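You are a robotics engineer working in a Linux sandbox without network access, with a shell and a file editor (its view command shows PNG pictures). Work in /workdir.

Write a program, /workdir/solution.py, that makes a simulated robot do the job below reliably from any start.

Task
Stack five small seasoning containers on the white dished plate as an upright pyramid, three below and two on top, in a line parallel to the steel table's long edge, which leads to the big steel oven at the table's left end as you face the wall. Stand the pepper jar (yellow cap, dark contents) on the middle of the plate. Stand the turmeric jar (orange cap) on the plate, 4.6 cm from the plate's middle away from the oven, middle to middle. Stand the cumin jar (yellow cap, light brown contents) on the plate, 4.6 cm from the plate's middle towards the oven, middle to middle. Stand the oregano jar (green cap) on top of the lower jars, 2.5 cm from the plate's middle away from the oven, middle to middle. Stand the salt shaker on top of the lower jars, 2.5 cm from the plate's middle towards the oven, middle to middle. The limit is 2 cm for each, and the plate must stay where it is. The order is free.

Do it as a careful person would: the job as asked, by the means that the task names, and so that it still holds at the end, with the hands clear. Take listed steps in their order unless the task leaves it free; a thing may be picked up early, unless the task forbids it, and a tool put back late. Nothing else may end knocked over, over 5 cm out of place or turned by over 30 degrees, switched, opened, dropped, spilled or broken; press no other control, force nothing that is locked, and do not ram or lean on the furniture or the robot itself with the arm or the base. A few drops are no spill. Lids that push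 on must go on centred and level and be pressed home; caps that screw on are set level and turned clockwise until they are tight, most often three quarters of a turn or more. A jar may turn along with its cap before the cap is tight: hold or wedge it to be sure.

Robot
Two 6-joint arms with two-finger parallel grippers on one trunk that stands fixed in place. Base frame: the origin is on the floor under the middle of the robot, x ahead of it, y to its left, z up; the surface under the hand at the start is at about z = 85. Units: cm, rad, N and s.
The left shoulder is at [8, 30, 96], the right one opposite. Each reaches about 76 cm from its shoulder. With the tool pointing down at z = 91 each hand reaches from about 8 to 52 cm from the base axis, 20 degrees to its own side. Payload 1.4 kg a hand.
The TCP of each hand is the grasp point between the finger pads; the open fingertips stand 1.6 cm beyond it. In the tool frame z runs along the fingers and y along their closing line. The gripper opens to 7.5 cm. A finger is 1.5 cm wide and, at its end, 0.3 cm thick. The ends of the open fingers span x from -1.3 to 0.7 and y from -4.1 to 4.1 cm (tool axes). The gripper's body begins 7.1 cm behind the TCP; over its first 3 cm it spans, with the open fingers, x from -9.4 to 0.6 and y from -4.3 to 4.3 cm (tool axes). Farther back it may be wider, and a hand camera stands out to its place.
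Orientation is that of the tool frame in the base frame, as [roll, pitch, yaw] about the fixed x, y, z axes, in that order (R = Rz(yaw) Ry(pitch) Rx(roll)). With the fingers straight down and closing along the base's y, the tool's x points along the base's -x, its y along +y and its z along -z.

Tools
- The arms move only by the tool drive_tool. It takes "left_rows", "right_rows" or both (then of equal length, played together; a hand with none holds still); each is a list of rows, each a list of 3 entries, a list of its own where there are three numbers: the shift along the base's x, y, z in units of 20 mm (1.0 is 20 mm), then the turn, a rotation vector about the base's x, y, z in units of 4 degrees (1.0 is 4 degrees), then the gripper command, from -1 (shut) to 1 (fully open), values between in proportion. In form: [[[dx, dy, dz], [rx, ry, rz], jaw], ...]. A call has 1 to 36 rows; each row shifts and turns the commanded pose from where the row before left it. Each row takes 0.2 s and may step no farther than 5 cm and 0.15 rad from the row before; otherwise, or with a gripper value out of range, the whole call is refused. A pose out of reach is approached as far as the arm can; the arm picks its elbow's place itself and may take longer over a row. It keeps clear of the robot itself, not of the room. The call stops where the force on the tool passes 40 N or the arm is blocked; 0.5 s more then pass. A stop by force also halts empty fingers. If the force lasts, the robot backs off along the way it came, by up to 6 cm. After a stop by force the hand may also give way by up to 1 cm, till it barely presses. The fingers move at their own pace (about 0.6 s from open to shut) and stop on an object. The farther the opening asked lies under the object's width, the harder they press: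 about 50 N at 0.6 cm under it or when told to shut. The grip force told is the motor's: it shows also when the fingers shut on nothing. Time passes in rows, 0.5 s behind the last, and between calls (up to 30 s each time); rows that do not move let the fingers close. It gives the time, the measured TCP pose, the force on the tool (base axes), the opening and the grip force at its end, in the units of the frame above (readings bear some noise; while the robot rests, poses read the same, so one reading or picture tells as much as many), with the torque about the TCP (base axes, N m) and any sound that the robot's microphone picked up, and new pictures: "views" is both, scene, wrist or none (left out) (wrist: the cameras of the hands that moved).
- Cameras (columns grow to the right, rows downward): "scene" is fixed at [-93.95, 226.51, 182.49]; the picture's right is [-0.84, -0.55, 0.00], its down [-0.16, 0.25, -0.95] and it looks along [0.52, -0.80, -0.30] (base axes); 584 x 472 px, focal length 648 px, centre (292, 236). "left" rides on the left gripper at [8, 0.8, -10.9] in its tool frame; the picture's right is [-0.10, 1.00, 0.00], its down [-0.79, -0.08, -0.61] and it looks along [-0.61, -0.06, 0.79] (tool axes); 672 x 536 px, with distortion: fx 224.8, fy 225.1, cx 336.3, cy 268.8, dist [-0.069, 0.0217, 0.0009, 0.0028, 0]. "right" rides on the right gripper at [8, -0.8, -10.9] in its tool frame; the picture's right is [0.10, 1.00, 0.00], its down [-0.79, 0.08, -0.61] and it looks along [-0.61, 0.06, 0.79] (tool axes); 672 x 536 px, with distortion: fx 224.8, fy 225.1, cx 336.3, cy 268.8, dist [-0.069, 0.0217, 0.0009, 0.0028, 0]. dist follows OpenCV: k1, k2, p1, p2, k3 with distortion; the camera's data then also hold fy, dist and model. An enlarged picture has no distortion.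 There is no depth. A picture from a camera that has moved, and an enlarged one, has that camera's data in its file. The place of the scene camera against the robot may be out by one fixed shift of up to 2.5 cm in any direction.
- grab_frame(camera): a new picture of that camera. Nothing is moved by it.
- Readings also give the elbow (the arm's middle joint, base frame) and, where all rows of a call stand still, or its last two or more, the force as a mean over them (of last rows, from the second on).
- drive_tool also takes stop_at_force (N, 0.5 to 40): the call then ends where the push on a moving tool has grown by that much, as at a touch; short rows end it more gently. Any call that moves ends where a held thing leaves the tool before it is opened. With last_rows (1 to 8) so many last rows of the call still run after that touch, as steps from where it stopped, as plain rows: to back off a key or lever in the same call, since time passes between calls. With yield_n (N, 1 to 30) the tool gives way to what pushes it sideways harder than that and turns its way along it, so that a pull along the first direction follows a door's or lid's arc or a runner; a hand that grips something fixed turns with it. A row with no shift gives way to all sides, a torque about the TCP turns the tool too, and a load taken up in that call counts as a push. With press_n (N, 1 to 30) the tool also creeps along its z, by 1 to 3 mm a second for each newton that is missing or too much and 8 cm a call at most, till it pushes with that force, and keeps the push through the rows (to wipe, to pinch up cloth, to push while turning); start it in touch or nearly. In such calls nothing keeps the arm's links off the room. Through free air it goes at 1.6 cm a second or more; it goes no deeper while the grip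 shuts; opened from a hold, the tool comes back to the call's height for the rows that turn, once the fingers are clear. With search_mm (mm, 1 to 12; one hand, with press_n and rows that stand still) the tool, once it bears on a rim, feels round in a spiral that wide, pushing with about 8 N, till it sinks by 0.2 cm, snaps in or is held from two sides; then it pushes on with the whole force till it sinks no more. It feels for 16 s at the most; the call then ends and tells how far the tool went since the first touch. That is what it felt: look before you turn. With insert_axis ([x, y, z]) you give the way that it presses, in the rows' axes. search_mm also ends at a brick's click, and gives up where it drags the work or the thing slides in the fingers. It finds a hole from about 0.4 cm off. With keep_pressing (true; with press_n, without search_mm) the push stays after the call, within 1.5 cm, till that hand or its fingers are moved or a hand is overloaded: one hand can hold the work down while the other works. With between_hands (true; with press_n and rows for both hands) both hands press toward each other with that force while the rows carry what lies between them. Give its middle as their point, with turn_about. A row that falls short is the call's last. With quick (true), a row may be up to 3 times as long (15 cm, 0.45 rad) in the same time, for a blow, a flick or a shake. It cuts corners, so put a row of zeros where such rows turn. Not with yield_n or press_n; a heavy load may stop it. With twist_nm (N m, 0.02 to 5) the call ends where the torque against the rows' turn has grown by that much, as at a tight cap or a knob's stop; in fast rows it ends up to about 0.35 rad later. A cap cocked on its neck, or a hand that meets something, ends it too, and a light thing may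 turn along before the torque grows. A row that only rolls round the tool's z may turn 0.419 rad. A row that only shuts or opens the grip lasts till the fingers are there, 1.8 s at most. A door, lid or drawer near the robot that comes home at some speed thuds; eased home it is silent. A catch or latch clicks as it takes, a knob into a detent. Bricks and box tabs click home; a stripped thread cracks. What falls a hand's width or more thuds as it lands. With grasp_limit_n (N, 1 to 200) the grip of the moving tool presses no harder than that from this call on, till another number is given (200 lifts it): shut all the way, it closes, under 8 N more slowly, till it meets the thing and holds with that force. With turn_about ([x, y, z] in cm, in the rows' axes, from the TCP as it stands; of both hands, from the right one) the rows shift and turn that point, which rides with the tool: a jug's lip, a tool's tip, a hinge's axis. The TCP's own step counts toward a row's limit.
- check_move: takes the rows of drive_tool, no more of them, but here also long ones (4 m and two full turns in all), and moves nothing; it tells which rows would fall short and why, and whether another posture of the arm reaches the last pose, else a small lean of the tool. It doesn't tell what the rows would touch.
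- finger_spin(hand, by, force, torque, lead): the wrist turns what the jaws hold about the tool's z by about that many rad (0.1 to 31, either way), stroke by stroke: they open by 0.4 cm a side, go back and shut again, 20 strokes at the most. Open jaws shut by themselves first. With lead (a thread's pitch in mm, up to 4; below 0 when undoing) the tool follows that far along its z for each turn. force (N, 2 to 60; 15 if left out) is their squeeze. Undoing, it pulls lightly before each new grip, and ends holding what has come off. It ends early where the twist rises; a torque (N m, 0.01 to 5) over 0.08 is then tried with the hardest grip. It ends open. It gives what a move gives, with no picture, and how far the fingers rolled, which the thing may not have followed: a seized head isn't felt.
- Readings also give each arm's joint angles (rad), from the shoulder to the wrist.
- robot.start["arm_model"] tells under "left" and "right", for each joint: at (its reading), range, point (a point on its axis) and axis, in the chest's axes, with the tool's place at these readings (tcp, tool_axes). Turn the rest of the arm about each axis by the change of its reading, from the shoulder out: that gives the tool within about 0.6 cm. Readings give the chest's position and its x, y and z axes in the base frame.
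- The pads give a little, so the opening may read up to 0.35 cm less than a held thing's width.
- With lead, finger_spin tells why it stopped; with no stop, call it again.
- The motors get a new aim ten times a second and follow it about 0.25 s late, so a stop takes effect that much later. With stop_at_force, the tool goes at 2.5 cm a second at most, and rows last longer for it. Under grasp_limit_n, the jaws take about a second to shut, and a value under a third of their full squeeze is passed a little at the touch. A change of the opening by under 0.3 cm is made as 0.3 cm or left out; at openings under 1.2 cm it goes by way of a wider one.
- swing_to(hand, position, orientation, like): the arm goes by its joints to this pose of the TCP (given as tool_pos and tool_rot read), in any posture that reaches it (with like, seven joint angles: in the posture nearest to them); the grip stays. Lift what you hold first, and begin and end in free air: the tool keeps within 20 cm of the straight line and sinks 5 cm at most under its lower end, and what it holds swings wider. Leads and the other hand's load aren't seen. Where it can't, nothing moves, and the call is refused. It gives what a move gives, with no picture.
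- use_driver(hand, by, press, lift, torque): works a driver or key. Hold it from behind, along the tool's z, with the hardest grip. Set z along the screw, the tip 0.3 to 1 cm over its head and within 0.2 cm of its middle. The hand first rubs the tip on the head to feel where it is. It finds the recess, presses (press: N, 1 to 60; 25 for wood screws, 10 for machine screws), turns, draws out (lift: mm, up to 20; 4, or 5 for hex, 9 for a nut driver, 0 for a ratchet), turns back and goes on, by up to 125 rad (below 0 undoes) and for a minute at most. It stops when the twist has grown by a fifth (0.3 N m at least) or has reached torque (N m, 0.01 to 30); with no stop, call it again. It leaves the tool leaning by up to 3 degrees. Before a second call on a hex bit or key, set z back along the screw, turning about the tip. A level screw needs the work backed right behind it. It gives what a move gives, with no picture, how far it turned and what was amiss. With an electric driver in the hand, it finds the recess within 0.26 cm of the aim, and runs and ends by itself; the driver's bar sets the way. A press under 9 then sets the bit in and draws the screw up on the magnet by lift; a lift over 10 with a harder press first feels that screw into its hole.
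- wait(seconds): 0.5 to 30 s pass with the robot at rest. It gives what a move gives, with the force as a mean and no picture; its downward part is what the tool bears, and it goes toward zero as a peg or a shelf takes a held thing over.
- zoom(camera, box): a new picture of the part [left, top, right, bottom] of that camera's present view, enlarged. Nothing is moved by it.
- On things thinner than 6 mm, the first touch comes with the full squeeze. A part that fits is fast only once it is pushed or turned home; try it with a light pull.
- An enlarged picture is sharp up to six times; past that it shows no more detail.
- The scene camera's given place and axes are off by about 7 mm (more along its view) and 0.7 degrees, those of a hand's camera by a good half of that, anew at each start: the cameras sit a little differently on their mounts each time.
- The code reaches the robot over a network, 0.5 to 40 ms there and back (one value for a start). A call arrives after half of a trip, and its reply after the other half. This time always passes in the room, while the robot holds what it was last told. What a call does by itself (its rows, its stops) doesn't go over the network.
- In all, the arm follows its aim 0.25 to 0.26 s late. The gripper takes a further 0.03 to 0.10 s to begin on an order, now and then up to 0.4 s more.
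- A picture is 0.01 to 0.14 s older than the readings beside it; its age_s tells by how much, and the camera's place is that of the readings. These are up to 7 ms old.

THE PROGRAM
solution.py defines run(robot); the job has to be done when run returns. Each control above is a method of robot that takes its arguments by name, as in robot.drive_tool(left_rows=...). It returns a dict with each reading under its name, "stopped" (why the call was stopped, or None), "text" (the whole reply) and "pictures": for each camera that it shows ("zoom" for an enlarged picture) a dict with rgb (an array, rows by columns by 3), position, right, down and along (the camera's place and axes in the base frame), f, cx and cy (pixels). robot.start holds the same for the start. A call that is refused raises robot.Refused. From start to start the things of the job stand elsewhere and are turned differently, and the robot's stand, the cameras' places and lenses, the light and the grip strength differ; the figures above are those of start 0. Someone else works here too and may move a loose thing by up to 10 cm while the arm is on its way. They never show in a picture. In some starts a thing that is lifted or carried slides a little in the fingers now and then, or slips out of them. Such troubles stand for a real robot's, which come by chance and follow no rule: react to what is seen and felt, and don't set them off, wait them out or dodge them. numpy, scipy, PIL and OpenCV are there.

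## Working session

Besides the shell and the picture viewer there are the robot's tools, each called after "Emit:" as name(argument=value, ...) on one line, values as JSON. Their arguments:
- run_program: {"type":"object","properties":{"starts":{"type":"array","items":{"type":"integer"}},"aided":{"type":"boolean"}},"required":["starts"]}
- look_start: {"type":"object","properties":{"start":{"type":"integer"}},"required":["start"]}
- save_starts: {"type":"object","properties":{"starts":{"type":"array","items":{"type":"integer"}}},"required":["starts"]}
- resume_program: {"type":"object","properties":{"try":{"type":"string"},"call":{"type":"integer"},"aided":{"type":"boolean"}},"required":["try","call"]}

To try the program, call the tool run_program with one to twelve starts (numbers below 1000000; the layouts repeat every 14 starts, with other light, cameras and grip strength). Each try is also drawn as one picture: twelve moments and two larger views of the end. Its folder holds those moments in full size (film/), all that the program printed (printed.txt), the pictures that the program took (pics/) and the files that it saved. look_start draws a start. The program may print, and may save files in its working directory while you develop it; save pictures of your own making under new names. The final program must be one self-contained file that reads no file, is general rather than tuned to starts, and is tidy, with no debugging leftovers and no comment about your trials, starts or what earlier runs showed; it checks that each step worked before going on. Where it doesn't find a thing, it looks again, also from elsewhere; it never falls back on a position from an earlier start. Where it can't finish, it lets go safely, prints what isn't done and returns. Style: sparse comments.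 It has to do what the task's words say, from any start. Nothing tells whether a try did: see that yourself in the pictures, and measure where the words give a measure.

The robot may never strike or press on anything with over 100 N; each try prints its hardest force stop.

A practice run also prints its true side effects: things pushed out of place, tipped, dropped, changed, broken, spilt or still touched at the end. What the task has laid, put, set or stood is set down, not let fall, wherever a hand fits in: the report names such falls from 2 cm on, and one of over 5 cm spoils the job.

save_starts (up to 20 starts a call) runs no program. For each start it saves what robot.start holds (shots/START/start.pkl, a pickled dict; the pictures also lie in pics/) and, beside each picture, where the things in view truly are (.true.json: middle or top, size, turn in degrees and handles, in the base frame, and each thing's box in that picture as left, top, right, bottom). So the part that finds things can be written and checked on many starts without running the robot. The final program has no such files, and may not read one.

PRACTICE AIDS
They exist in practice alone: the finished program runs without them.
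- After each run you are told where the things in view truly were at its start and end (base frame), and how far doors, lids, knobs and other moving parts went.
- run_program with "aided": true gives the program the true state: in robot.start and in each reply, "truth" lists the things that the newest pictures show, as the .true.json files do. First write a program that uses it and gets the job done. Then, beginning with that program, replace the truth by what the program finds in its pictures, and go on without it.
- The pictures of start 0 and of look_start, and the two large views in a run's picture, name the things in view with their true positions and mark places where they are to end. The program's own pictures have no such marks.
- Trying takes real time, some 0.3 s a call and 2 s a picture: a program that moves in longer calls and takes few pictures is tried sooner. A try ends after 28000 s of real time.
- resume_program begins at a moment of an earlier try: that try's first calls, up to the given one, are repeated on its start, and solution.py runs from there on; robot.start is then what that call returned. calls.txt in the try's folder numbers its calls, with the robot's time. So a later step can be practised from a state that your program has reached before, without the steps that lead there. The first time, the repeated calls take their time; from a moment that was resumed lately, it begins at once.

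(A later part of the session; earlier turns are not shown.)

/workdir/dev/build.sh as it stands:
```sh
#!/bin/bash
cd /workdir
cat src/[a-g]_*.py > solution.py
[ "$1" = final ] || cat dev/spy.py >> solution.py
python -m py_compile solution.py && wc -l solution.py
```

```bash
cd /workdir && cat src/d_planner.py dev/spy.py
```

```text
PITCHES = np.arange(35.0, 77.0, 4.0)
HEADINGS = np.arange(-90.0, 91.0, 6.0)
HOVER = TABLE + 17.5
NEAR = 5.0
CARRY_HEIGHT = 2.2
CAMERA = np.array([8.7, 0.0, -11.8])


def hand_balls(side, width):
    """Balls that cover the gripper: tool x, y, z, radius, and the room that each should have."""
    z = np.array([1.7, 1.1, 0.5, -0.2, -1.0, -1.8, -2.6, -3.5, -4.5, -5.6])
    half = np.interp(z, [-5.6, -4.2, -2.3, -1.25, 0.2, 1.8], [2.3, 1.9, 1.1, 0.7, 0.47, 0.25]) / 2
    back = np.interp(z, [-5.6, -3.0, 1.7], [-7.5, -4.5, -0.45])
    room = np.interp(z, [-5.6, 0.0], [1.2, 0.5])
    balls = [np.c_[(0.75 - half) * (1 - k) + (back + half) * k, finger * (width / 2 + half), z, half, room]
             for finger in (-1, 1) for k in (0, 0.5, 1)]
    balls.append([(x, y, -8.4, 1.9, 1.5) for x in (-0.9, -4.4, -7.9) for y in (-2.8, 0, 2.8)])
    balls.append([(x, 0, -12.2, 1.0, 1.5) for x in (0, 2, 4, 6)] + [(*CAMERA + [0, 0.8 * side, 0], 2.0, 1.2)])
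    balls.append([(-4.3, 0, z, 3.5, 1.5) for z in (-12.0, -16.7)])
    return np.concatenate(balls)


def link_balls(hand, q):
    elbow, knuckle, wrist = forward(hand, q)[2][2:5]
    centres = [(knuckle + wrist) / 2] + [knuckle + k * (elbow - knuckle) for k in (0, 0.25, 0.5, 0.75, 1)]
    return np.stack(centres, -2), np.tile([4.0, 1.5], (len(centres), 1))


def load_balls(thing):
    foot, axis = thing.local()
    frame = frame_facing(axis, np.array([0.0, 1.0, 0.0]))
    radius = thing.radius
    rim = rings([(radius - 0.3, 0.3)], CIRCLE[::4])
    core = np.outer(np.linspace(radius, thing.height - radius + 0.5, 5), UP)
    sizes = np.r_[[0.3] * len(rim), [radius] * len(core)]
    return np.c_[foot + np.r_[rim, core] @ frame, sizes, np.ones(len(sizes))]


def shifted(stance, up=0.0, back=0.0, along_y=0.0):
    stance = np.array(stance, float)
    heading = np.radians(stance[..., 4])
    stance[..., 0] -= back * np.cos(heading)
    stance[..., 1] += along_y - back * np.sin(heading)
    stance[..., 2] += up
    return stance


def gripping(point, pitch, heading):
    """The stance that holds a thing round a point of its axis."""
    return shifted(np.stack(np.broadcast_arrays(*point, pitch, heading), -1), back=0.3)


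def backed(stance, distance):
    return shifted(stance, up=0.65 * distance, back=0.75 * distance)


def upright_pitch(thing):
    axis = thing.local()[1]
    return np.degrees(np.arctan2(-axis[0], -axis[2]))


def standing(thing, goal, pitch, heading):
    """The stance that has a held thing's foot on the goal."""
    stance = np.stack(np.broadcast_arrays(*goal, pitch, heading), -1)
    stance[..., :3] -= pose_of(stance)[1] @ thing.local()[0]
    return stance


def hovering(stance):
    """A stance behind and above, with the fingers and the camera over all jars on the table."""
    camera_drop = -pose_of(stance)[1][..., 2, :] @ CAMERA
    height = np.maximum(HOVER, HOVER - 3.3 + camera_drop)
    return shifted(stance, up=np.maximum(height - stance[..., 2], 5.0), back=6.5)


def effort(start, end):
    """Length of a move in cm, with turns counted in."""
    step = end - start
    return np.maximum(np.linalg.norm(step[..., :3], axis=-1), np.linalg.norm(step[..., 3:], axis=-1) / 1.6)


Grasp = namedtuple('Grasp', 'rating arm height width pitch heading')


class Planner:
    def __init__(self, world):
        self.world = world
        self.random = np.random.default_rng(0)
        self.variety = 0.0

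    def posts(self, arm, skip=(), floor=TABLE):
        """Upright cylinders (x, y, radius, bottom, top) that cover what an arm must keep off."""
        posts = [(50.0, 0.0, 500.0, 0.0, floor), (0.0, 0.0, 16.0, 0.0, 150.0)]
        for thing in self.world.known():
            if not thing.holder and thing not in skip:
                posts += thing.posts()
        if arm:
            other = self.world.other(arm)
            pos, rot = other.pose()
            balls = hand_balls(other.side, OPEN)[[0, 30, 64, 73, 75]]
            for x, y, z in np.r_[pos + balls[:, :3] @ rot.T, link_balls(other.hand, other.joints_for(pos, rot)[0])[0]]:
                posts.append((x, y, 7.5, z - 7.5, z + 7.5))
        return np.array(posts)

    @staticmethod
    def ease(arm, stances):
        """How far stances are from the arm's limits: 1 is comfortable, 0 is at the limit."""
        q, spare = arm.joints_for(*pose_of(stances))
        margin = np.minimum(q - JOINT_LOW, JOINT_HIGH - q)
        return np.minimum((spare - 0.3) / 2.5, (margin[..., [0, 1, 3, 4, 5]].min(-1) - 0.03) / 0.25)

    @staticmethod
    def room(arm, stances, width, posts, load=None, least=0.0):
        """For each stance, the smallest ratio of a gap to the gap wanted there."""
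        pos, rot = pose_of(stances)
        balls = hand_balls(arm.side, width)
        if load:
            balls = np.r_[balls, load_balls(load)]
        links, link_sizes = link_balls(arm.hand, arm.joints_for(pos, rot)[0])
        centres = np.concatenate([pos[:, None] + balls[:, :3] @ rot.transpose(0, 2, 1), links], 1)
        radius, wanted = np.r_[balls[:, 3:], link_sizes].T
        ratios = np.full(centres.shape[:2], np.inf)
        for x, y, post_radius, bottom, top in posts:
            out = np.hypot(centres[..., 0] - x, centres[..., 1] - y) - post_radius
            over = np.maximum(centres[..., 2] - top, bottom - centres[..., 2])
            gaps = np.where((out > 0) & (over > 0), np.hypot(out, over), np.maximum(out, over)) - radius
            ratios = np.minimum(ratios, gaps / np.maximum(wanted, least * np.interp(top - TABLE, [0, 2, 6], [0.5, 0.75, 1.0])))
        return ratios.min(1)

    def rate(self, arm, thing, stances, width):
        """For stances at a thing: how safely the hand, opened to a width, comes to it and leaves it."""
        flat = stances.reshape(-1, 5)
        near, hover = backed(flat, NEAR), hovering(flat)
        ease = np.min([self.ease(arm, stage) for stage in (flat, shifted(flat, up=3.5), hover)], 0)
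        rating, fit = np.full(len(flat), -9.0), ease > 0
        if fit.any():
            posts = self.posts(arm, [thing])
            stages = flat, (flat + near) / 2, near, (near + hover) / 2
            room = np.min([self.room(arm, stage[fit], width, posts) for stage in stages], 0)
            rating[fit] = np.minimum(room, 1 + 0.2 * np.minimum(room - 1, 2)) + 0.5 * (np.minimum(ease[fit], 1) - 1)
        straight = np.degrees(np.arctan2(flat[:, 1] - 30 * arm.side, flat[:, 0] - 6))
        return (rating - 0.001 * abs(flat[:, 4] - straight) - 0.002 * abs(straight)).reshape(stances.shape[:-1])

    def transfer(self, thing, foot, goal):
        """The best way to bring a standing thing to a goal; the grip on the body is the safer if it fits."""
        grid = np.meshgrid(PITCHES, HEADINGS, indexing='ij')
        options = []
        for (height, width), bonus in zip(thing.grips, (0.8, 0.0)):
            picks, places = gripping(foot + UP * height, *grid), gripping(goal + UP * height, *grid)
            for arm in self.world.arms:
                pick = self.rate(arm, thing, picks, width + 2.2)
                place = self.rate(arm, thing, places, width + 0.9).max(1, keepdims=True)
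                worst = np.minimum(pick, place)
                leeway = np.maximum(minimum_filter1d(place, 3, axis=0), 0)
                score = worst + 0.3 * (pick + leeway) - 0.0003 * (grid[0] - 50) ** 2 + bonus * (worst > 0.6)
                score += self.variety * (self.random.normal(size=score.shape) + self.random.normal()) * (worst > 0.5)
                best = np.unravel_index(score.argmax(), score.shape)
                options.append((score[best], Grasp(worst[best], arm, height, width, *picks[best][3:])))
        return max(options, key=lambda option: option[0])[1]

    def delivery(self, thing, goal):
        """The best way to stand a held thing on a goal: its rating, the thing's lean and the heading."""
        arm = thing.holder
        leans, headings = np.meshgrid([0.0, -1.5, 1.5, -3.0, 3.0], HEADINGS)
        rating = self.rate(arm, thing, standing(thing, goal, upright_pitch(thing) + leans, headings), arm.width + 0.9)
        best = np.argmax(rating - 0.0005 * abs(headings - arm.stance()[4]) - 0.07 * leans ** 2)
        return rating.flat[best], leans.flat[best], headings.flat[best]

    def widest(self, arm, stance, thing, width, extras):
        """The widest opening that keeps the fingers off the neighbours."""
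        posts = self.posts(arm, [thing])
        stances = np.array([backed(stance, distance) for distance in (0, 1.2, 2.5, NEAR)])
        fitting = [extra for extra in extras if self.room(arm, stances, width + extra, posts).min() > 0.5 + 0.2 * extra]
        return min(width + max(fitting, default=min(extras)), OPEN)

    def free_spots(self, thing, near):
        """Places on the table, well apart from all else, the nearest to a point first."""
        low, high = self.world.extent
        spots = np.stack(np.meshgrid(*(np.arange(a + 2.5, b - 2.4, 3.0) for a, b in zip(low, high)), [TABLE]), -1).reshape(-1, 3)
        spots = np.r_[[np.r_[np.clip(near[:2], low + 2.5, high - 2.5), TABLE]], spots]
        for x, y, radius, _, _ in self.posts(None, [thing])[1:]:
            spots = spots[np.hypot(spots[:, 0] - x, spots[:, 1] - y) > radius + 5.5]
        return spots[np.argsort(np.linalg.norm(spots - near, axis=1))]

    def waypoints(self, start, end):
        """Columns of stances at both ends and scattered round them."""
        share = np.r_[0, 1, np.clip(self.random.uniform(-0.3, 1.5, 70), 0, 1)][:, None]
        scatter = self.random.normal(size=(len(share), 5)) * self.random.uniform(0.3, 1.0, share.shape) * [13, 13, 0, 0, 20]
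        scatter[:2] = 0
        levels = np.r_[min(start[2], end[2]) + np.array([0, 1.5, 4, 10, 15, 22]), max(start[2], end[2])]
        stances = np.repeat(start + share * (end - start) + scatter, len(levels), 0)
        stances[:, 2] = np.tile(levels, len(share))
        return stances

    def route(self, arm, end, load=None):
        """Stances that lead the hand clear to `end`; a load is kept low, an empty hand above all jars."""
        ends = np.array([arm.stance(), end])
        posts = self.posts(arm, floor=TABLE if load else TABLE + JAR_CAP[-1][1])
        room = partial(self.room, arm, width=arm.width if load else OPEN, posts=posts, load=load, least=2.0)
        end_room, end_ease = room(ends), self.ease(arm, ends)

        def fault(stances):
            # Close to the ends, no more is asked for than they have themselves.
            slack = 0.05 * effort(stances[:, None], ends) - 0.1
            return (np.maximum(np.minimum((end_room + slack).min(1), 1.0) - room(stances), 0)
                    + np.maximum(np.minimum((end_ease + 0.3 * slack).min(1), 0.3) - self.ease(arm, stances), 0))

        nodes = self.waypoints(*ends)
        nodes = np.r_[ends, nodes[fault(nodes) < 0.2]]
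        lengths, heights = effort(nodes[:, None], nodes), nodes[:, 2] - nodes[:, 2].min()
        risks = (np.minimum(np.linspace(heights[:, None], heights[None], 7), 3.5) ** 2).mean(0)
        costs = 5 + lengths * (1 + 0.3 * risks * bool(load))
        faults = {}
        for _ in range(1500):
            before = dijkstra(costs, indices=0, return_predecessors=True)[1]
            path = [1]
            while path[0]:
                path.insert(0, before[path[0]])
            legs = list(zip(path, path[1:]))
            fresh = [leg for leg in legs if leg not in faults]
            for i, j in fresh:
                faults[i, j] = fault(np.linspace(nodes[i], nodes[j], int(lengths[i, j] / 1.2) + 2)).max()
                costs[i, j] += 600 * faults[i, j] ** 2 + 1e4 * (faults[i, j] > 0.45)
            if not fresh:
                if max(faults[leg] for leg in legs) > 0.45:
                    break
                return nodes[path[1:]]
        raise Trouble(f'no clear way for the {arm.hand} arm')


# ---- practice only ----
import pickle, time, traceback, zlib
LOG = dict(calls=[], notes=[], obs=[])
def strip(reply):
    return {**reply, 'pictures': {k: {a: b for a, b in v.items() if a != 'rgb'} for k, v in reply.get('pictures', {}).items()}}
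class Spy:
    def __init__(self, robot):
        self.r = robot; self.start = robot.start; self.Refused = robot.Refused; self.t = 0; self.count = 0
        LOG['start'] = strip(self.start)
    def __getattr__(self, name):
        def call(**kw):
            reply = getattr(self.r, name)(**kw)
            LOG['calls'].append((name, kw, strip(reply)))
            self.t = reply.get('time_s', self.t)
            for p in reply.get('pictures', {}).values():
                p['number'] = self.count; p['truth'] = reply.get('truth', []); self.count += 1
            return reply
        return call
def note(*a):
    LOG['notes'].append('[%d %.0fs] ' % (len(LOG['calls']), SPY.t) + ' '.join(str(x) for x in a))
def short(x):
    if isinstance(x, (Thing,)): return x.name
    if isinstance(x, Arm): return x.hand
    if isinstance(x, (np.ndarray, np.floating, float)): return np.array2string(np.asarray(x), precision=2, suppress_small=True, separator=' ', max_line_width=999).replace('\n', '')
    if isinstance(x, (tuple, list, set)): return '(' + ','.join(short(y) for y in x) + ')'
    if isinstance(x, dict): return '{' + ' '.join(short(k)[:3] + ':' + short(v) for k, v in x.items()) + '}'
    if isinstance(x, View): return 'view'
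    return '' if callable(x) else str(x)
def trace(cls, name, before=False, after=True):
    if not hasattr(cls, name): return
    f = getattr(cls, name)
    def g(self, *a, **k):
        if before: note('>>', name, short(a))
        r = f(self, *a, **k)
        if after and not (name == 'discover' and not r): note('  ', name, short(a), '->', short(r))
        return r
    setattr(cls, name, g)
for n in ('survey', 'pick', 'place', 'withdraw', 'raise_up', 'set_aside', 'give_up', 'shift', 'release', 'lower_blindly', 'stand_up'): trace(Job, n, True, False)
for n in ('transfer', 'delivery', 'widest', 'route', 'free_spot'): trace(Planner, n)
_sweep = World.sweep
def sweep(self, thing, views):
    r = _sweep(self, thing, views); note('   sweep', thing.name, len(views), short(r)); return r
World.sweep = sweep
_view_of = Arm.view_of
def view_of(self, picture):
    v = _view_of(self, picture); v.number = picture.get('number'); v.truth = picture.get('truth', []); return v
Arm.view_of = view_of
_observe = World.observe
def observe(self, view, *a, **k):
    LOG['obs'].append(dict(number=view.number, hand=view.arm.hand, state=self.state.copy(), cov=self.cov.copy(), readings=view.readings, truth=view.truth,
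        things=[(t.name, t.rest_axis, t.holder and t.holder.hand, t.known, t.misses) for t in self.things],
        arms=[(a.pictured_at, a.camera_shift) for a in self.arms]))
    seen = _observe(self, view, *a, **k); r = self.shares
    errs = []
    for t in self.known():
        nm = {'salt': 'salt shaker', 'plate': 'side plate', 'timer': 'kitchen timer'}.get(t.name, 'spice jar')
        foot, axis = t.pose(); mid = foot + axis * {'salt shaker': 4.4, 'side plate': 1.0, 'kitchen timer': 1.7}.get(nm, 5.0)
        c = [(mid - x['centre'], x['tilt']) for x in view.truth if x['name'] == nm]
        if t in r:
            e = min(c, key=lambda e: np.linalg.norm(e[0])) if c else None
            errs.append('%s%s %.1f' % (t.name[:3], '*' if t.holder else '', r[t]) + (' %.1f,%.1f,%.1f' % tuple(e[0]) if e else '') + (' t%.0f/%s' % (angle_between(axis, UP), e and e[1]) if angle_between(axis, UP) > 0.7 or (e and e[1]) else ''))
    note('   obs', len(LOG['obs']) - 1, view.arm.hand[0], 'z' if not view.dist.any() else ' ', ' | '.join(errs))
    if 'HOOK' in globals(): HOOK(self, view, r)
    return seen
World.observe = observe
_drive = Job.drive
def drive(self, arm, *a, **k):
    try: return _drive(self, arm, *a, **k)
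    finally:
        r = LOG['calls'][-1][2]
        note('      drive', arm.hand[0], len(a[0]), short(arm.stance()), 'w', arm.width, 'F', r[arm.hand + '_ft_force'], r['stopped'] or '', 'SOUND' if 'sound' in r['text'].lower() else '')
Job.drive = drive
_print = print
def print(*a): note('!!', *a); _print('[%d]' % len(LOG['calls']), *a)
_put = Thing.put
_run = run
def run(robot):
    global SPY
    SPY = Spy(robot); t0 = time.process_time()
    try: _run(SPY)
    except Exception:
        note(traceback.format_exc()); print(traceback.format_exc()[-600:])
    note('cpu', time.process_time() - t0)
    if 'REPLAY' not in globals():
        open('notes.txt', 'w').write('\n'.join(LOG['notes']))
        pickle.dump(LOG, open('log.pkl', 'wb'))
_fs = Thing.follow_slide
def follow_slide(self, view):
    before = self.foot; _fs(self, view); d = self.foot - before
    if np.linalg.norm(d) > 0.01: note('SLIDE', self.name, short(d.round(1)))
Thing.follow_slide = follow_slide
```

```bash
cd /workdir && cat src/e_job.py
```

```text
PARK = (36, 38, 111, 56, -30)
LOOKOUTS = [(35, 36, 112, 40, 5), (42, 18, 113, 47, -8), PARK, (52, 28, 112, 44, -5),
            (30, 24, 108, 26, -10), (42, 46, 110, 48, 15), (46, 16, 112, 48, -35)]
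# For each container: its place along y from the plate's middle, and what it stands on.
PYRAMID = {'pepper': (0.0, ()), 'turmeric': (-4.6, ()), 'cumin': (4.6, ()),
           'oregano': (-2.5, ('pepper', 'turmeric')), 'salt': (2.5, ('pepper', 'cumin'))}
GRIP_FORCE = 30
EMPTY = 2.4
MOST_STEPS = 30
FAST, CARRY, SLOW = 3.0, 1.3, 0.8


def mirrored(stance, arm):
    return np.array(stance, float) * [1, arm.side, 1, 1, arm.side]


class Hands:
    """Moving and looking."""

    def __init__(self, robot):
        self.robot = robot
        self.world = World(robot.start)
        self.planner = Planner(self.world)

    def drive(self, arm, shifts, turns, **options):
        jaw = 2 * arm.opening / OPEN - 1
        rows = [[list(shift / 2), list(np.degrees(twist) / 4), jaw] for shift, twist in zip(shifts, turns)]
        for first in range(0, len(rows), 36):
            reply = self.robot.drive_tool(**{arm.hand + '_rows': rows[first:first + 36]}, **options)
            for each in self.world.arms:
                each.note(reply)
            load = self.world.load_of(arm)
            if load and arm.width < EMPTY:
                load.drop()
                raise Trouble(f'the {load.name} slipped out')
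            if reply['stopped']:
                arm.lead = np.zeros(6)
                raise Trouble(f"the {arm.hand} arm was stopped: {reply['stopped']}")

    def grip(self, arm, opening):
        arm.opening = opening
        self.drive(arm, np.zeros((2, 3)), np.zeros((2, 3)), grasp_limit_n=GRIP_FORCE)

    def move(self, arm, stance, pace, **options):
        """Go straight to a stance, starting and ending gently; pace is the longest row in cm."""
        start = arm.stance()
        length = effort(start, stance)
        share = (1 - np.cos(np.linspace(0, np.pi, int(np.ceil(1.55 * length / pace)) + 2)[:, None])) / 2
        q = arm.joints_for(*pose_of(start + share * (stance - start)))[0]
        q += (1 - share) * (inverse(arm.hand, *arm.read)[0] - q[0])
        # Friction holds each joint back, so its aim leads the way it is going.
        lead, gain = arm.lead, np.interp(length, [0.5, 2.0], [0.3, 2.5])
        for row, step in enumerate(np.diff(q, axis=0), 1):
            arm.lead = np.clip(arm.lead + gain * step, -JOINT_LAG, JOINT_LAG)
            q[row] += arm.lead - lead
        pos, rot = forward(arm.hand, q)[:2]
        self.drive(arm, np.diff(pos, axis=0), turn_between(rot[:-1], rot[1:]), **options)

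    def settle(self, arm, stance, tolerance, pace=SLOW):
        """The joints stop short of their aim, so move again until the readings agree."""
        for _ in range(5):
            miss = arm.stance() - stance
            if np.linalg.norm(miss[:3]) < tolerance and abs(miss[3:]).max() < 1 + 3 * tolerance:
                break
            self.move(arm, stance, pace)

    def lift(self, arm, height):
        stance = shifted(arm.stance(), up=height)
        for _ in range(3):
            if arm.stance()[2] < stance[2] - 0.5:
                self.move(arm, stance, SLOW)

    def travel(self, arm, stance):
        """Bring an empty hand to a stance."""
        if effort(arm.stance(), stance) > 2.5:
            for corner in self.planner.route(arm, stance):
                if effort(arm.stance(), corner) > 1.5:
                    self.move(arm, corner, FAST)

    def park(self, arm):
        self.travel(arm, mirrored(PARK, arm))

    def picture(self, arm):
        return arm.view_of(self.robot.grab_frame(camera=arm.hand)['pictures'][arm.hand])

    def look(self, arm, seek=False):
        """Update the estimate from this arm's camera. Returns the things that were seen."""
        return self.world.observe(self.picture(arm), [] if seek else None)

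    def watch(self, arm, point):
        """Like look, with an enlarged picture around a point."""
        view = arm.camera()
        pixel = view.project(point)
        if view.depth(point) < 5 or not view.inside(pixel, 20):
            return set()
        half = np.clip(15 * view.focal[0] / view.depth(point), 48, 150) * np.array([1.2, 1.0])
        pixel = np.clip(pixel, half, view.size - half)
        box = [int(value) for value in np.r_[pixel - half, pixel + half]]
        return self.world.observe(arm.view_of(self.robot.zoom(camera=arm.hand, box=box)['pictures']['zoom']))

    def check(self, arm, thing, seek=False):
        """Look at a thing, from the other hand too if this one does not see it."""
        if thing not in self.look(arm, seek):
            self.watch(self.world.other(arm), thing.foot + UP * 4)

    def survey(self):
        """Raise the hands, find where their cameras sit, and make the first map."""
        world, views = self.world, []
        for arm in world.arms:
            fingers = [arm.start_view]
            for stance in (shifted(arm.stance(), up=11), mirrored(LOOKOUTS[0], arm)):
                self.move(arm, stance, FAST)
                fingers.append(self.picture(arm))
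            arm.camera_shift = find_camera_shift(fingers, arm.mount)
            views.append(fingers[-1])
        for lookout in LOOKOUTS[1:3]:
            for arm in world.arms:
                self.move(arm, mirrored(lookout, arm), FAST)
                views.append(self.picture(arm))
        world.align(views)
        for view in views:
            world.observe(view)
        for view in views:
            world.observe(view, views)

    def search(self):
        """Look from one place after another until nothing is missing."""
        world, views = self.world, []
        for lookout in [PARK] + LOOKOUTS:
            if not world.missing():
                break
            for arm in world.arms:
                self.travel(arm, mirrored(lookout, arm))
                views.append(self.picture(arm))
                world.observe(views[-1], views)
        if world.missing():
            raise Lost('not found: ' + ', '.join(thing.name for thing in world.missing()))
        world.take_stock()


class Job(Hands):
    def __init__(self, robot):
        super().__init__(robot)
        self.placings = Counter()

    def pick(self, thing, grasp):
        arm, planned = grasp.arm, thing.foot

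        def stance(distance=0.0):
            foot, axis = thing.pose()
            return backed(gripping(foot + axis * grasp.height, grasp.pitch, grasp.heading), distance)

        def confirm(spread):
            thing.loosen((spread, spread, 0.0))
            self.check(arm, thing, seek=True)
            if thing.missing or np.linalg.norm(thing.foot - planned) > 2.0:
                raise Trouble(f'the {thing.name} is not where it was')

        self.park(self.world.other(arm))
        self.travel(arm, hovering(stance()))
        confirm(0.5)
        self.grip(arm, self.planner.widest(arm, stance(), thing, grasp.width, (1.6, 2.2, 3.2)))
        self.settle(arm, stance(NEAR), 0.6, CARRY)
        confirm(0.2)
        self.settle(arm, stance(), 0.5)
        confirm(0.1)
        self.settle(arm, stance(), 0.3)
        self.grip(arm, 0.0)
        if abs(arm.width - grasp.width) > 0.6:
            self.grip(arm, grasp.width + 1.6)
            thing.misses += 1
            raise Trouble(f'the fingers missed the {thing.name}')
        thing.take(arm)
        self.lift(arm, CARRY_HEIGHT)

    def check_hold(self, thing, seek=False):
        self.check(thing.holder, thing, seek)
        if thing.missing:
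            raise Trouble(f'the {thing.name} is not seen in the hand')

    def carry(self, thing, stance_now):
        """Bring a load to stance_now(); plan anew whenever it slides or something else has moved."""
        world, arm = self.world, thing.holder

        def layout():
            return np.array([each.local()[0] for each in world.things])

        self.check_hold(thing, seek=True)
        for _ in range(6):
            clearance = thing.foot[2] - world.ground(thing.foot)[2]
            if clearance < CARRY_HEIGHT - 0.7:
                self.lift(arm, CARRY_HEIGHT - clearance)
            path, planned = [arm.stance(), *self.planner.route(arm, stance_now(), thing)], layout()
            if effort(*path[-2:]) > 13:
                path.insert(-1, path[-1] + (path[-2] - path[-1]) * 8 / effort(*path[-2:]))
            for corner in path[1:]:
                if effort(arm.stance(), corner) > 1.0:
                    self.settle(arm, corner, 0.9, CARRY)
                    self.check_hold(thing, seek=thing.foot[2] < TABLE + 6)
                    if (np.linalg.norm(layout() - planned, axis=1) > np.where([each.holder for each in world.things], 0.7, 1.5)).any():
                        break
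            else:
                return
        raise Trouble(f'the {thing.name} does not stay put in the hand')

    def place(self, thing, goal_now, needs=(), away=0):
        """Stand the held thing on goal_now(), which hangs on the things `needs`; come in from the side `away` along y."""
        arm, observer = thing.holder, self.world.other(thing.holder)
        lean, heading, allowance = 0.0, 0.0, np.zeros(3)

        def stance(up=0.0, aside=0.0, play=1.5):
            pitch = upright_pitch(thing) + lean
            pitch = np.clip(arm.stance()[3], pitch - play, pitch + play)
            return shifted(standing(thing, goal_now() + allowance, pitch, heading), up=up, along_y=aside * away)

        def approach():
            nonlocal lean, heading
            rating, lean, heading = self.planner.delivery(thing, goal_now())
            if rating < 0.2 or needs and self.world.held_at(thing) > thing.height - 0.2:
                raise Trouble(f'the {thing.name} has to be taken anew')
            return stance(3.0 if needs and goal_now()[2] < TABLE + 2 else 2.2, 1.8, play=0.0)

        def check():
            self.check_hold(thing)
            self.watch(observer, goal_now() + UP * 3)
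            if any(other.misses > 2 for other in needs) or np.linalg.norm(goal_now() - planned) > 1.5:
                raise Trouble(f'the place of the {thing.name} has changed')

        def miss():
            return (thing.foot - goal_now()) * [1, 1, 0]

        self.carry(thing, approach)
        planned = goal_now()
        self.watch(observer, planned + UP * 3)
        if any(other.misses for other in needs):
            check()
        self.settle(arm, stance(1.0, 0.4), 0.5)
        for tolerance in (0.45, 0.6, np.inf):
            for _ in range(3):
                check()
                if np.linalg.norm(miss() - allowance) < 0.3 or not needs:
                    break
                self.settle(arm, stance(0.7), 0.25)
            for _ in range(3):
                self.move(arm, stance(-0.15), SLOW / 2)
                check()
                if thing.foot[2] < goal_now()[2] + 0.2:
                    break
            if np.linalg.norm(miss()) < tolerance or not needs:
                break
            allowance -= 0.4 * miss()
            self.lift(arm, 1.1)
        self.release(thing, goal_now()[2])
        self.watch(observer, thing.foot + UP * 3)

    def release(self, thing, height):
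        arm = thing.holder
        opening = self.planner.widest(arm, arm.stance(), thing, arm.width, (0.9, 1.4, 2.0, 2.8))
        thing.put(np.r_[thing.foot[:2], height], spread=(0.25, 0.25, 0.1), tilt=1.5)
        self.grip(arm, opening)
        self.withdraw(arm)
        self.look(arm)

    def withdraw(self, arm):
        start = arm.stance()
        if start[2] < HOVER - 2 or self.planner.room(arm, start[None], OPEN, self.planner.posts(arm), least=1.8)[0] < 1:
            if arm.opening:
                self.move(arm, backed(start, NEAR), SLOW)
                self.move(arm, hovering(start), FAST)
            else:
                self.move(arm, shifted(start, up=max(HOVER - start[2], 4.0)), CARRY)
        self.grip(arm, OPEN)

    def set_aside(self, thing):
        """Stand a held thing on the nearest free place of the table."""
        for spot in self.planner.free_spots(thing, thing.foot)[:25]:
            if self.planner.delivery(thing, spot)[0] > 0.6:
                return self.place(thing, lambda: spot)
        raise Trouble(f'no free place for the {thing.name}')

    def lower_blindly(self, thing):
        """Last resort: it hangs no higher than it was taken, so go down that far or until it meets something."""
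        arm, ground = thing.holder, self.world.ground(thing.foot)
        thing.recall_hold()
        end = standing(thing, ground - 0.2 * UP, upright_pitch(thing), arm.stance()[4])
        with suppress(Trouble):
            self.move(arm, np.r_[end[:2], arm.stance()[2], end[3:]], SLOW)
            for _ in range(2):
                self.move(arm, end, SLOW, stop_at_force=25)
        if thing.holder:
            self.release(thing, ground[2])

    def free_hands(self):
        for arm in self.world.arms:
            for way in (self.set_aside, self.set_aside, self.lower_blindly):
                if self.world.load_of(arm):
                    with suppress(Trouble):
                        self.grip(arm, 0.0)
                        way(self.world.load_of(arm))
            self.withdraw(arm)

    def supports(self, thing):
        return [getattr(self.world, name) for name in PYRAMID[thing.name][1]]

    def goal(self, thing):
        """Where a container's foot belongs, with a little air to its neighbours."""
        along, supports = PYRAMID[thing.name][0], self.supports(thing)
        if supports:
            tops = [foot + axis * JAR_CAP[-1][1] for foot, axis in map(Thing.pose, supports)]
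            middle = np.mean(tops, 0)
            return np.array([middle[0], middle[1] + 0.2 * np.sign(along), max(top[2] for top in tops)])
        middle = (self.world.pepper if along else self.world.plate).foot
        return np.array([middle[0], middle[1] + along + 0.2 * np.sign(along), TABLE + PLATE_FLOOR])

    def in_place(self, thing):
        along, supports = PYRAMID[thing.name]
        foot, axis = thing.pose()
        miss = foot - self.world.plate.foot - [0, along, PLATE_FLOOR + JAR_CAP[-1][1] * bool(supports)]
        return not thing.missing and np.linalg.norm(miss[:2]) < 1.6 and abs(miss[2]) < 0.8 and angle_between(axis, UP) < 8

    def in_the_way(self, thing):
        """The containers that rest on a thing or keep it from its goal, the highest first."""
        goal, found = self.goal(thing), []
        for other in self.world.containers:
            over = [np.linalg.norm((other.foot - foot)[:2]) < 4.2 and other.foot[2] > foot[2] + 5 for foot in (thing.foot, goal)]
            beside = not self.in_place(other) and np.linalg.norm(other.foot - goal) < 6.0
            if other is not thing and (any(over) or beside):
                found.append(other)
        return sorted(found, key=lambda other: -other.foot[2])

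    def undone(self):
        """What is left to do, in order. While nothing is on top, the lower row is held to a closer limit."""
        world = self.world
        stacked = any(thing.foot[2] > TABLE + 5 for thing in world.containers)
        return [thing for thing in (getattr(world, name) for name in PYRAMID) if not self.in_place(thing)
                or not stacked and self.placings[thing] < 3 and np.linalg.norm(thing.foot - self.goal(thing)) > 0.8]

    def shift(self, thing, spots, then=None):
        """Stand a thing on the best of some free spots, to be moved on from there to `then`."""
        def rating(spot):
            legs = [(thing.foot, spot)] + ([(spot, then)] if then is not None else [])
            return min(min(self.planner.transfer(thing, *leg).rating for leg in legs), 1.0)

        if not len(spots):
            raise Lost(f'no free place for the {thing.name}')
        spot = max(spots, key=rating)
        self.pick(thing, self.planner.transfer(thing, thing.foot, spot))
        self.place(thing, lambda: spot)

    def advance(self, thing):
        """One step towards a container's goal."""
        world, planner = self.world, self.planner
        if self.in_the_way(thing):
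            other = self.in_the_way(thing)[0]
            other = next((top for top in self.in_the_way(other) if top.foot[2] > other.foot[2] + 5), other)
            return self.shift(other, planner.free_spots(other, other.foot - [12, 0, 0])[:30:5])
        goal, along = self.goal(thing), PYRAMID[thing.name][0]
        grasp = planner.transfer(thing, thing.foot, goal)
        if grasp.rating < 0.4:
            return self.shift(thing, planner.free_spots(thing, np.array([50.0, 0.0, TABLE]))[:60:6], goal)
        self.pick(thing, grasp)
        self.place(thing, lambda: self.goal(thing), self.supports(thing) or [world.pepper if along else world.plate], np.sign(along))
        self.placings[thing] += 1
        planner.variety = 0.0

    def work(self):
        world = self.world
        self.survey()
        for _ in range(MOST_STEPS):
            try:
                self.free_hands()
                for arm in world.arms:
                    self.park(arm)
                self.search()
                if not self.undone():
                    for arm in world.arms:
                        self.park(arm)
                        self.look(arm, seek=True)
                    if not self.undone() and not world.missing():
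                        return
                else:
                    self.advance(self.undone()[0])
            except Trouble as trouble:
                print(trouble)
                self.planner.variety += 0.04
        raise Lost('too many tries')

    def give_up(self, reason):
        with suppress(Trouble, self.robot.Refused):
            self.free_hands()
            for arm in self.world.arms:
                self.park(arm)
        print(f'Stopped, {reason}. Not in place:', ', '.join(thing.name for thing in self.world.containers if not self.in_place(thing)))


def run(robot):
    job = Job(robot)
    try:
        job.work()
        print('The pyramid stands.')
    except (Lost, Trouble, robot.Refused) as reason:
        job.give_up(reason)
```

```bash
cd /workdir && dev/build.sh && cat dev/score.py && cat dev/n.sh
```

```text
1719 solution.py
# summary of runs from the spy's notes: troubles, slides
import sys,os,re
for r in sorted(os.listdir('/workdir/runs')):
    if r[:3] in sys.argv[1].split(',') and os.path.exists(f'/workdir/runs/{r}/notes.txt'):
        L=open(f'/workdir/runs/{r}/notes.txt').read().split('\n')
        print(r,'|'.join(re.sub(r' +',' ',l.replace('!!','').replace('the ',''))[:60] for l in L if '!!' in l or 'SLIDE' in l or 'SOUND' in l),L[-1].split()[-1][:4])
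#!/bin/bash
# n.sh run from to [grep -v pattern]
awk -v a=${2:-0} -v b=${3:-99999} '{n=substr($1,2)+0} n>=a && n<=b' /workdir/runs/$1/notes.txt | grep -v -E "${4:-zzzz}" | cut -c1-${W:-200} | sed 's/  */ /g; s/-0\.0\b/0/g; s/\b0\.0\b/0/g'
```

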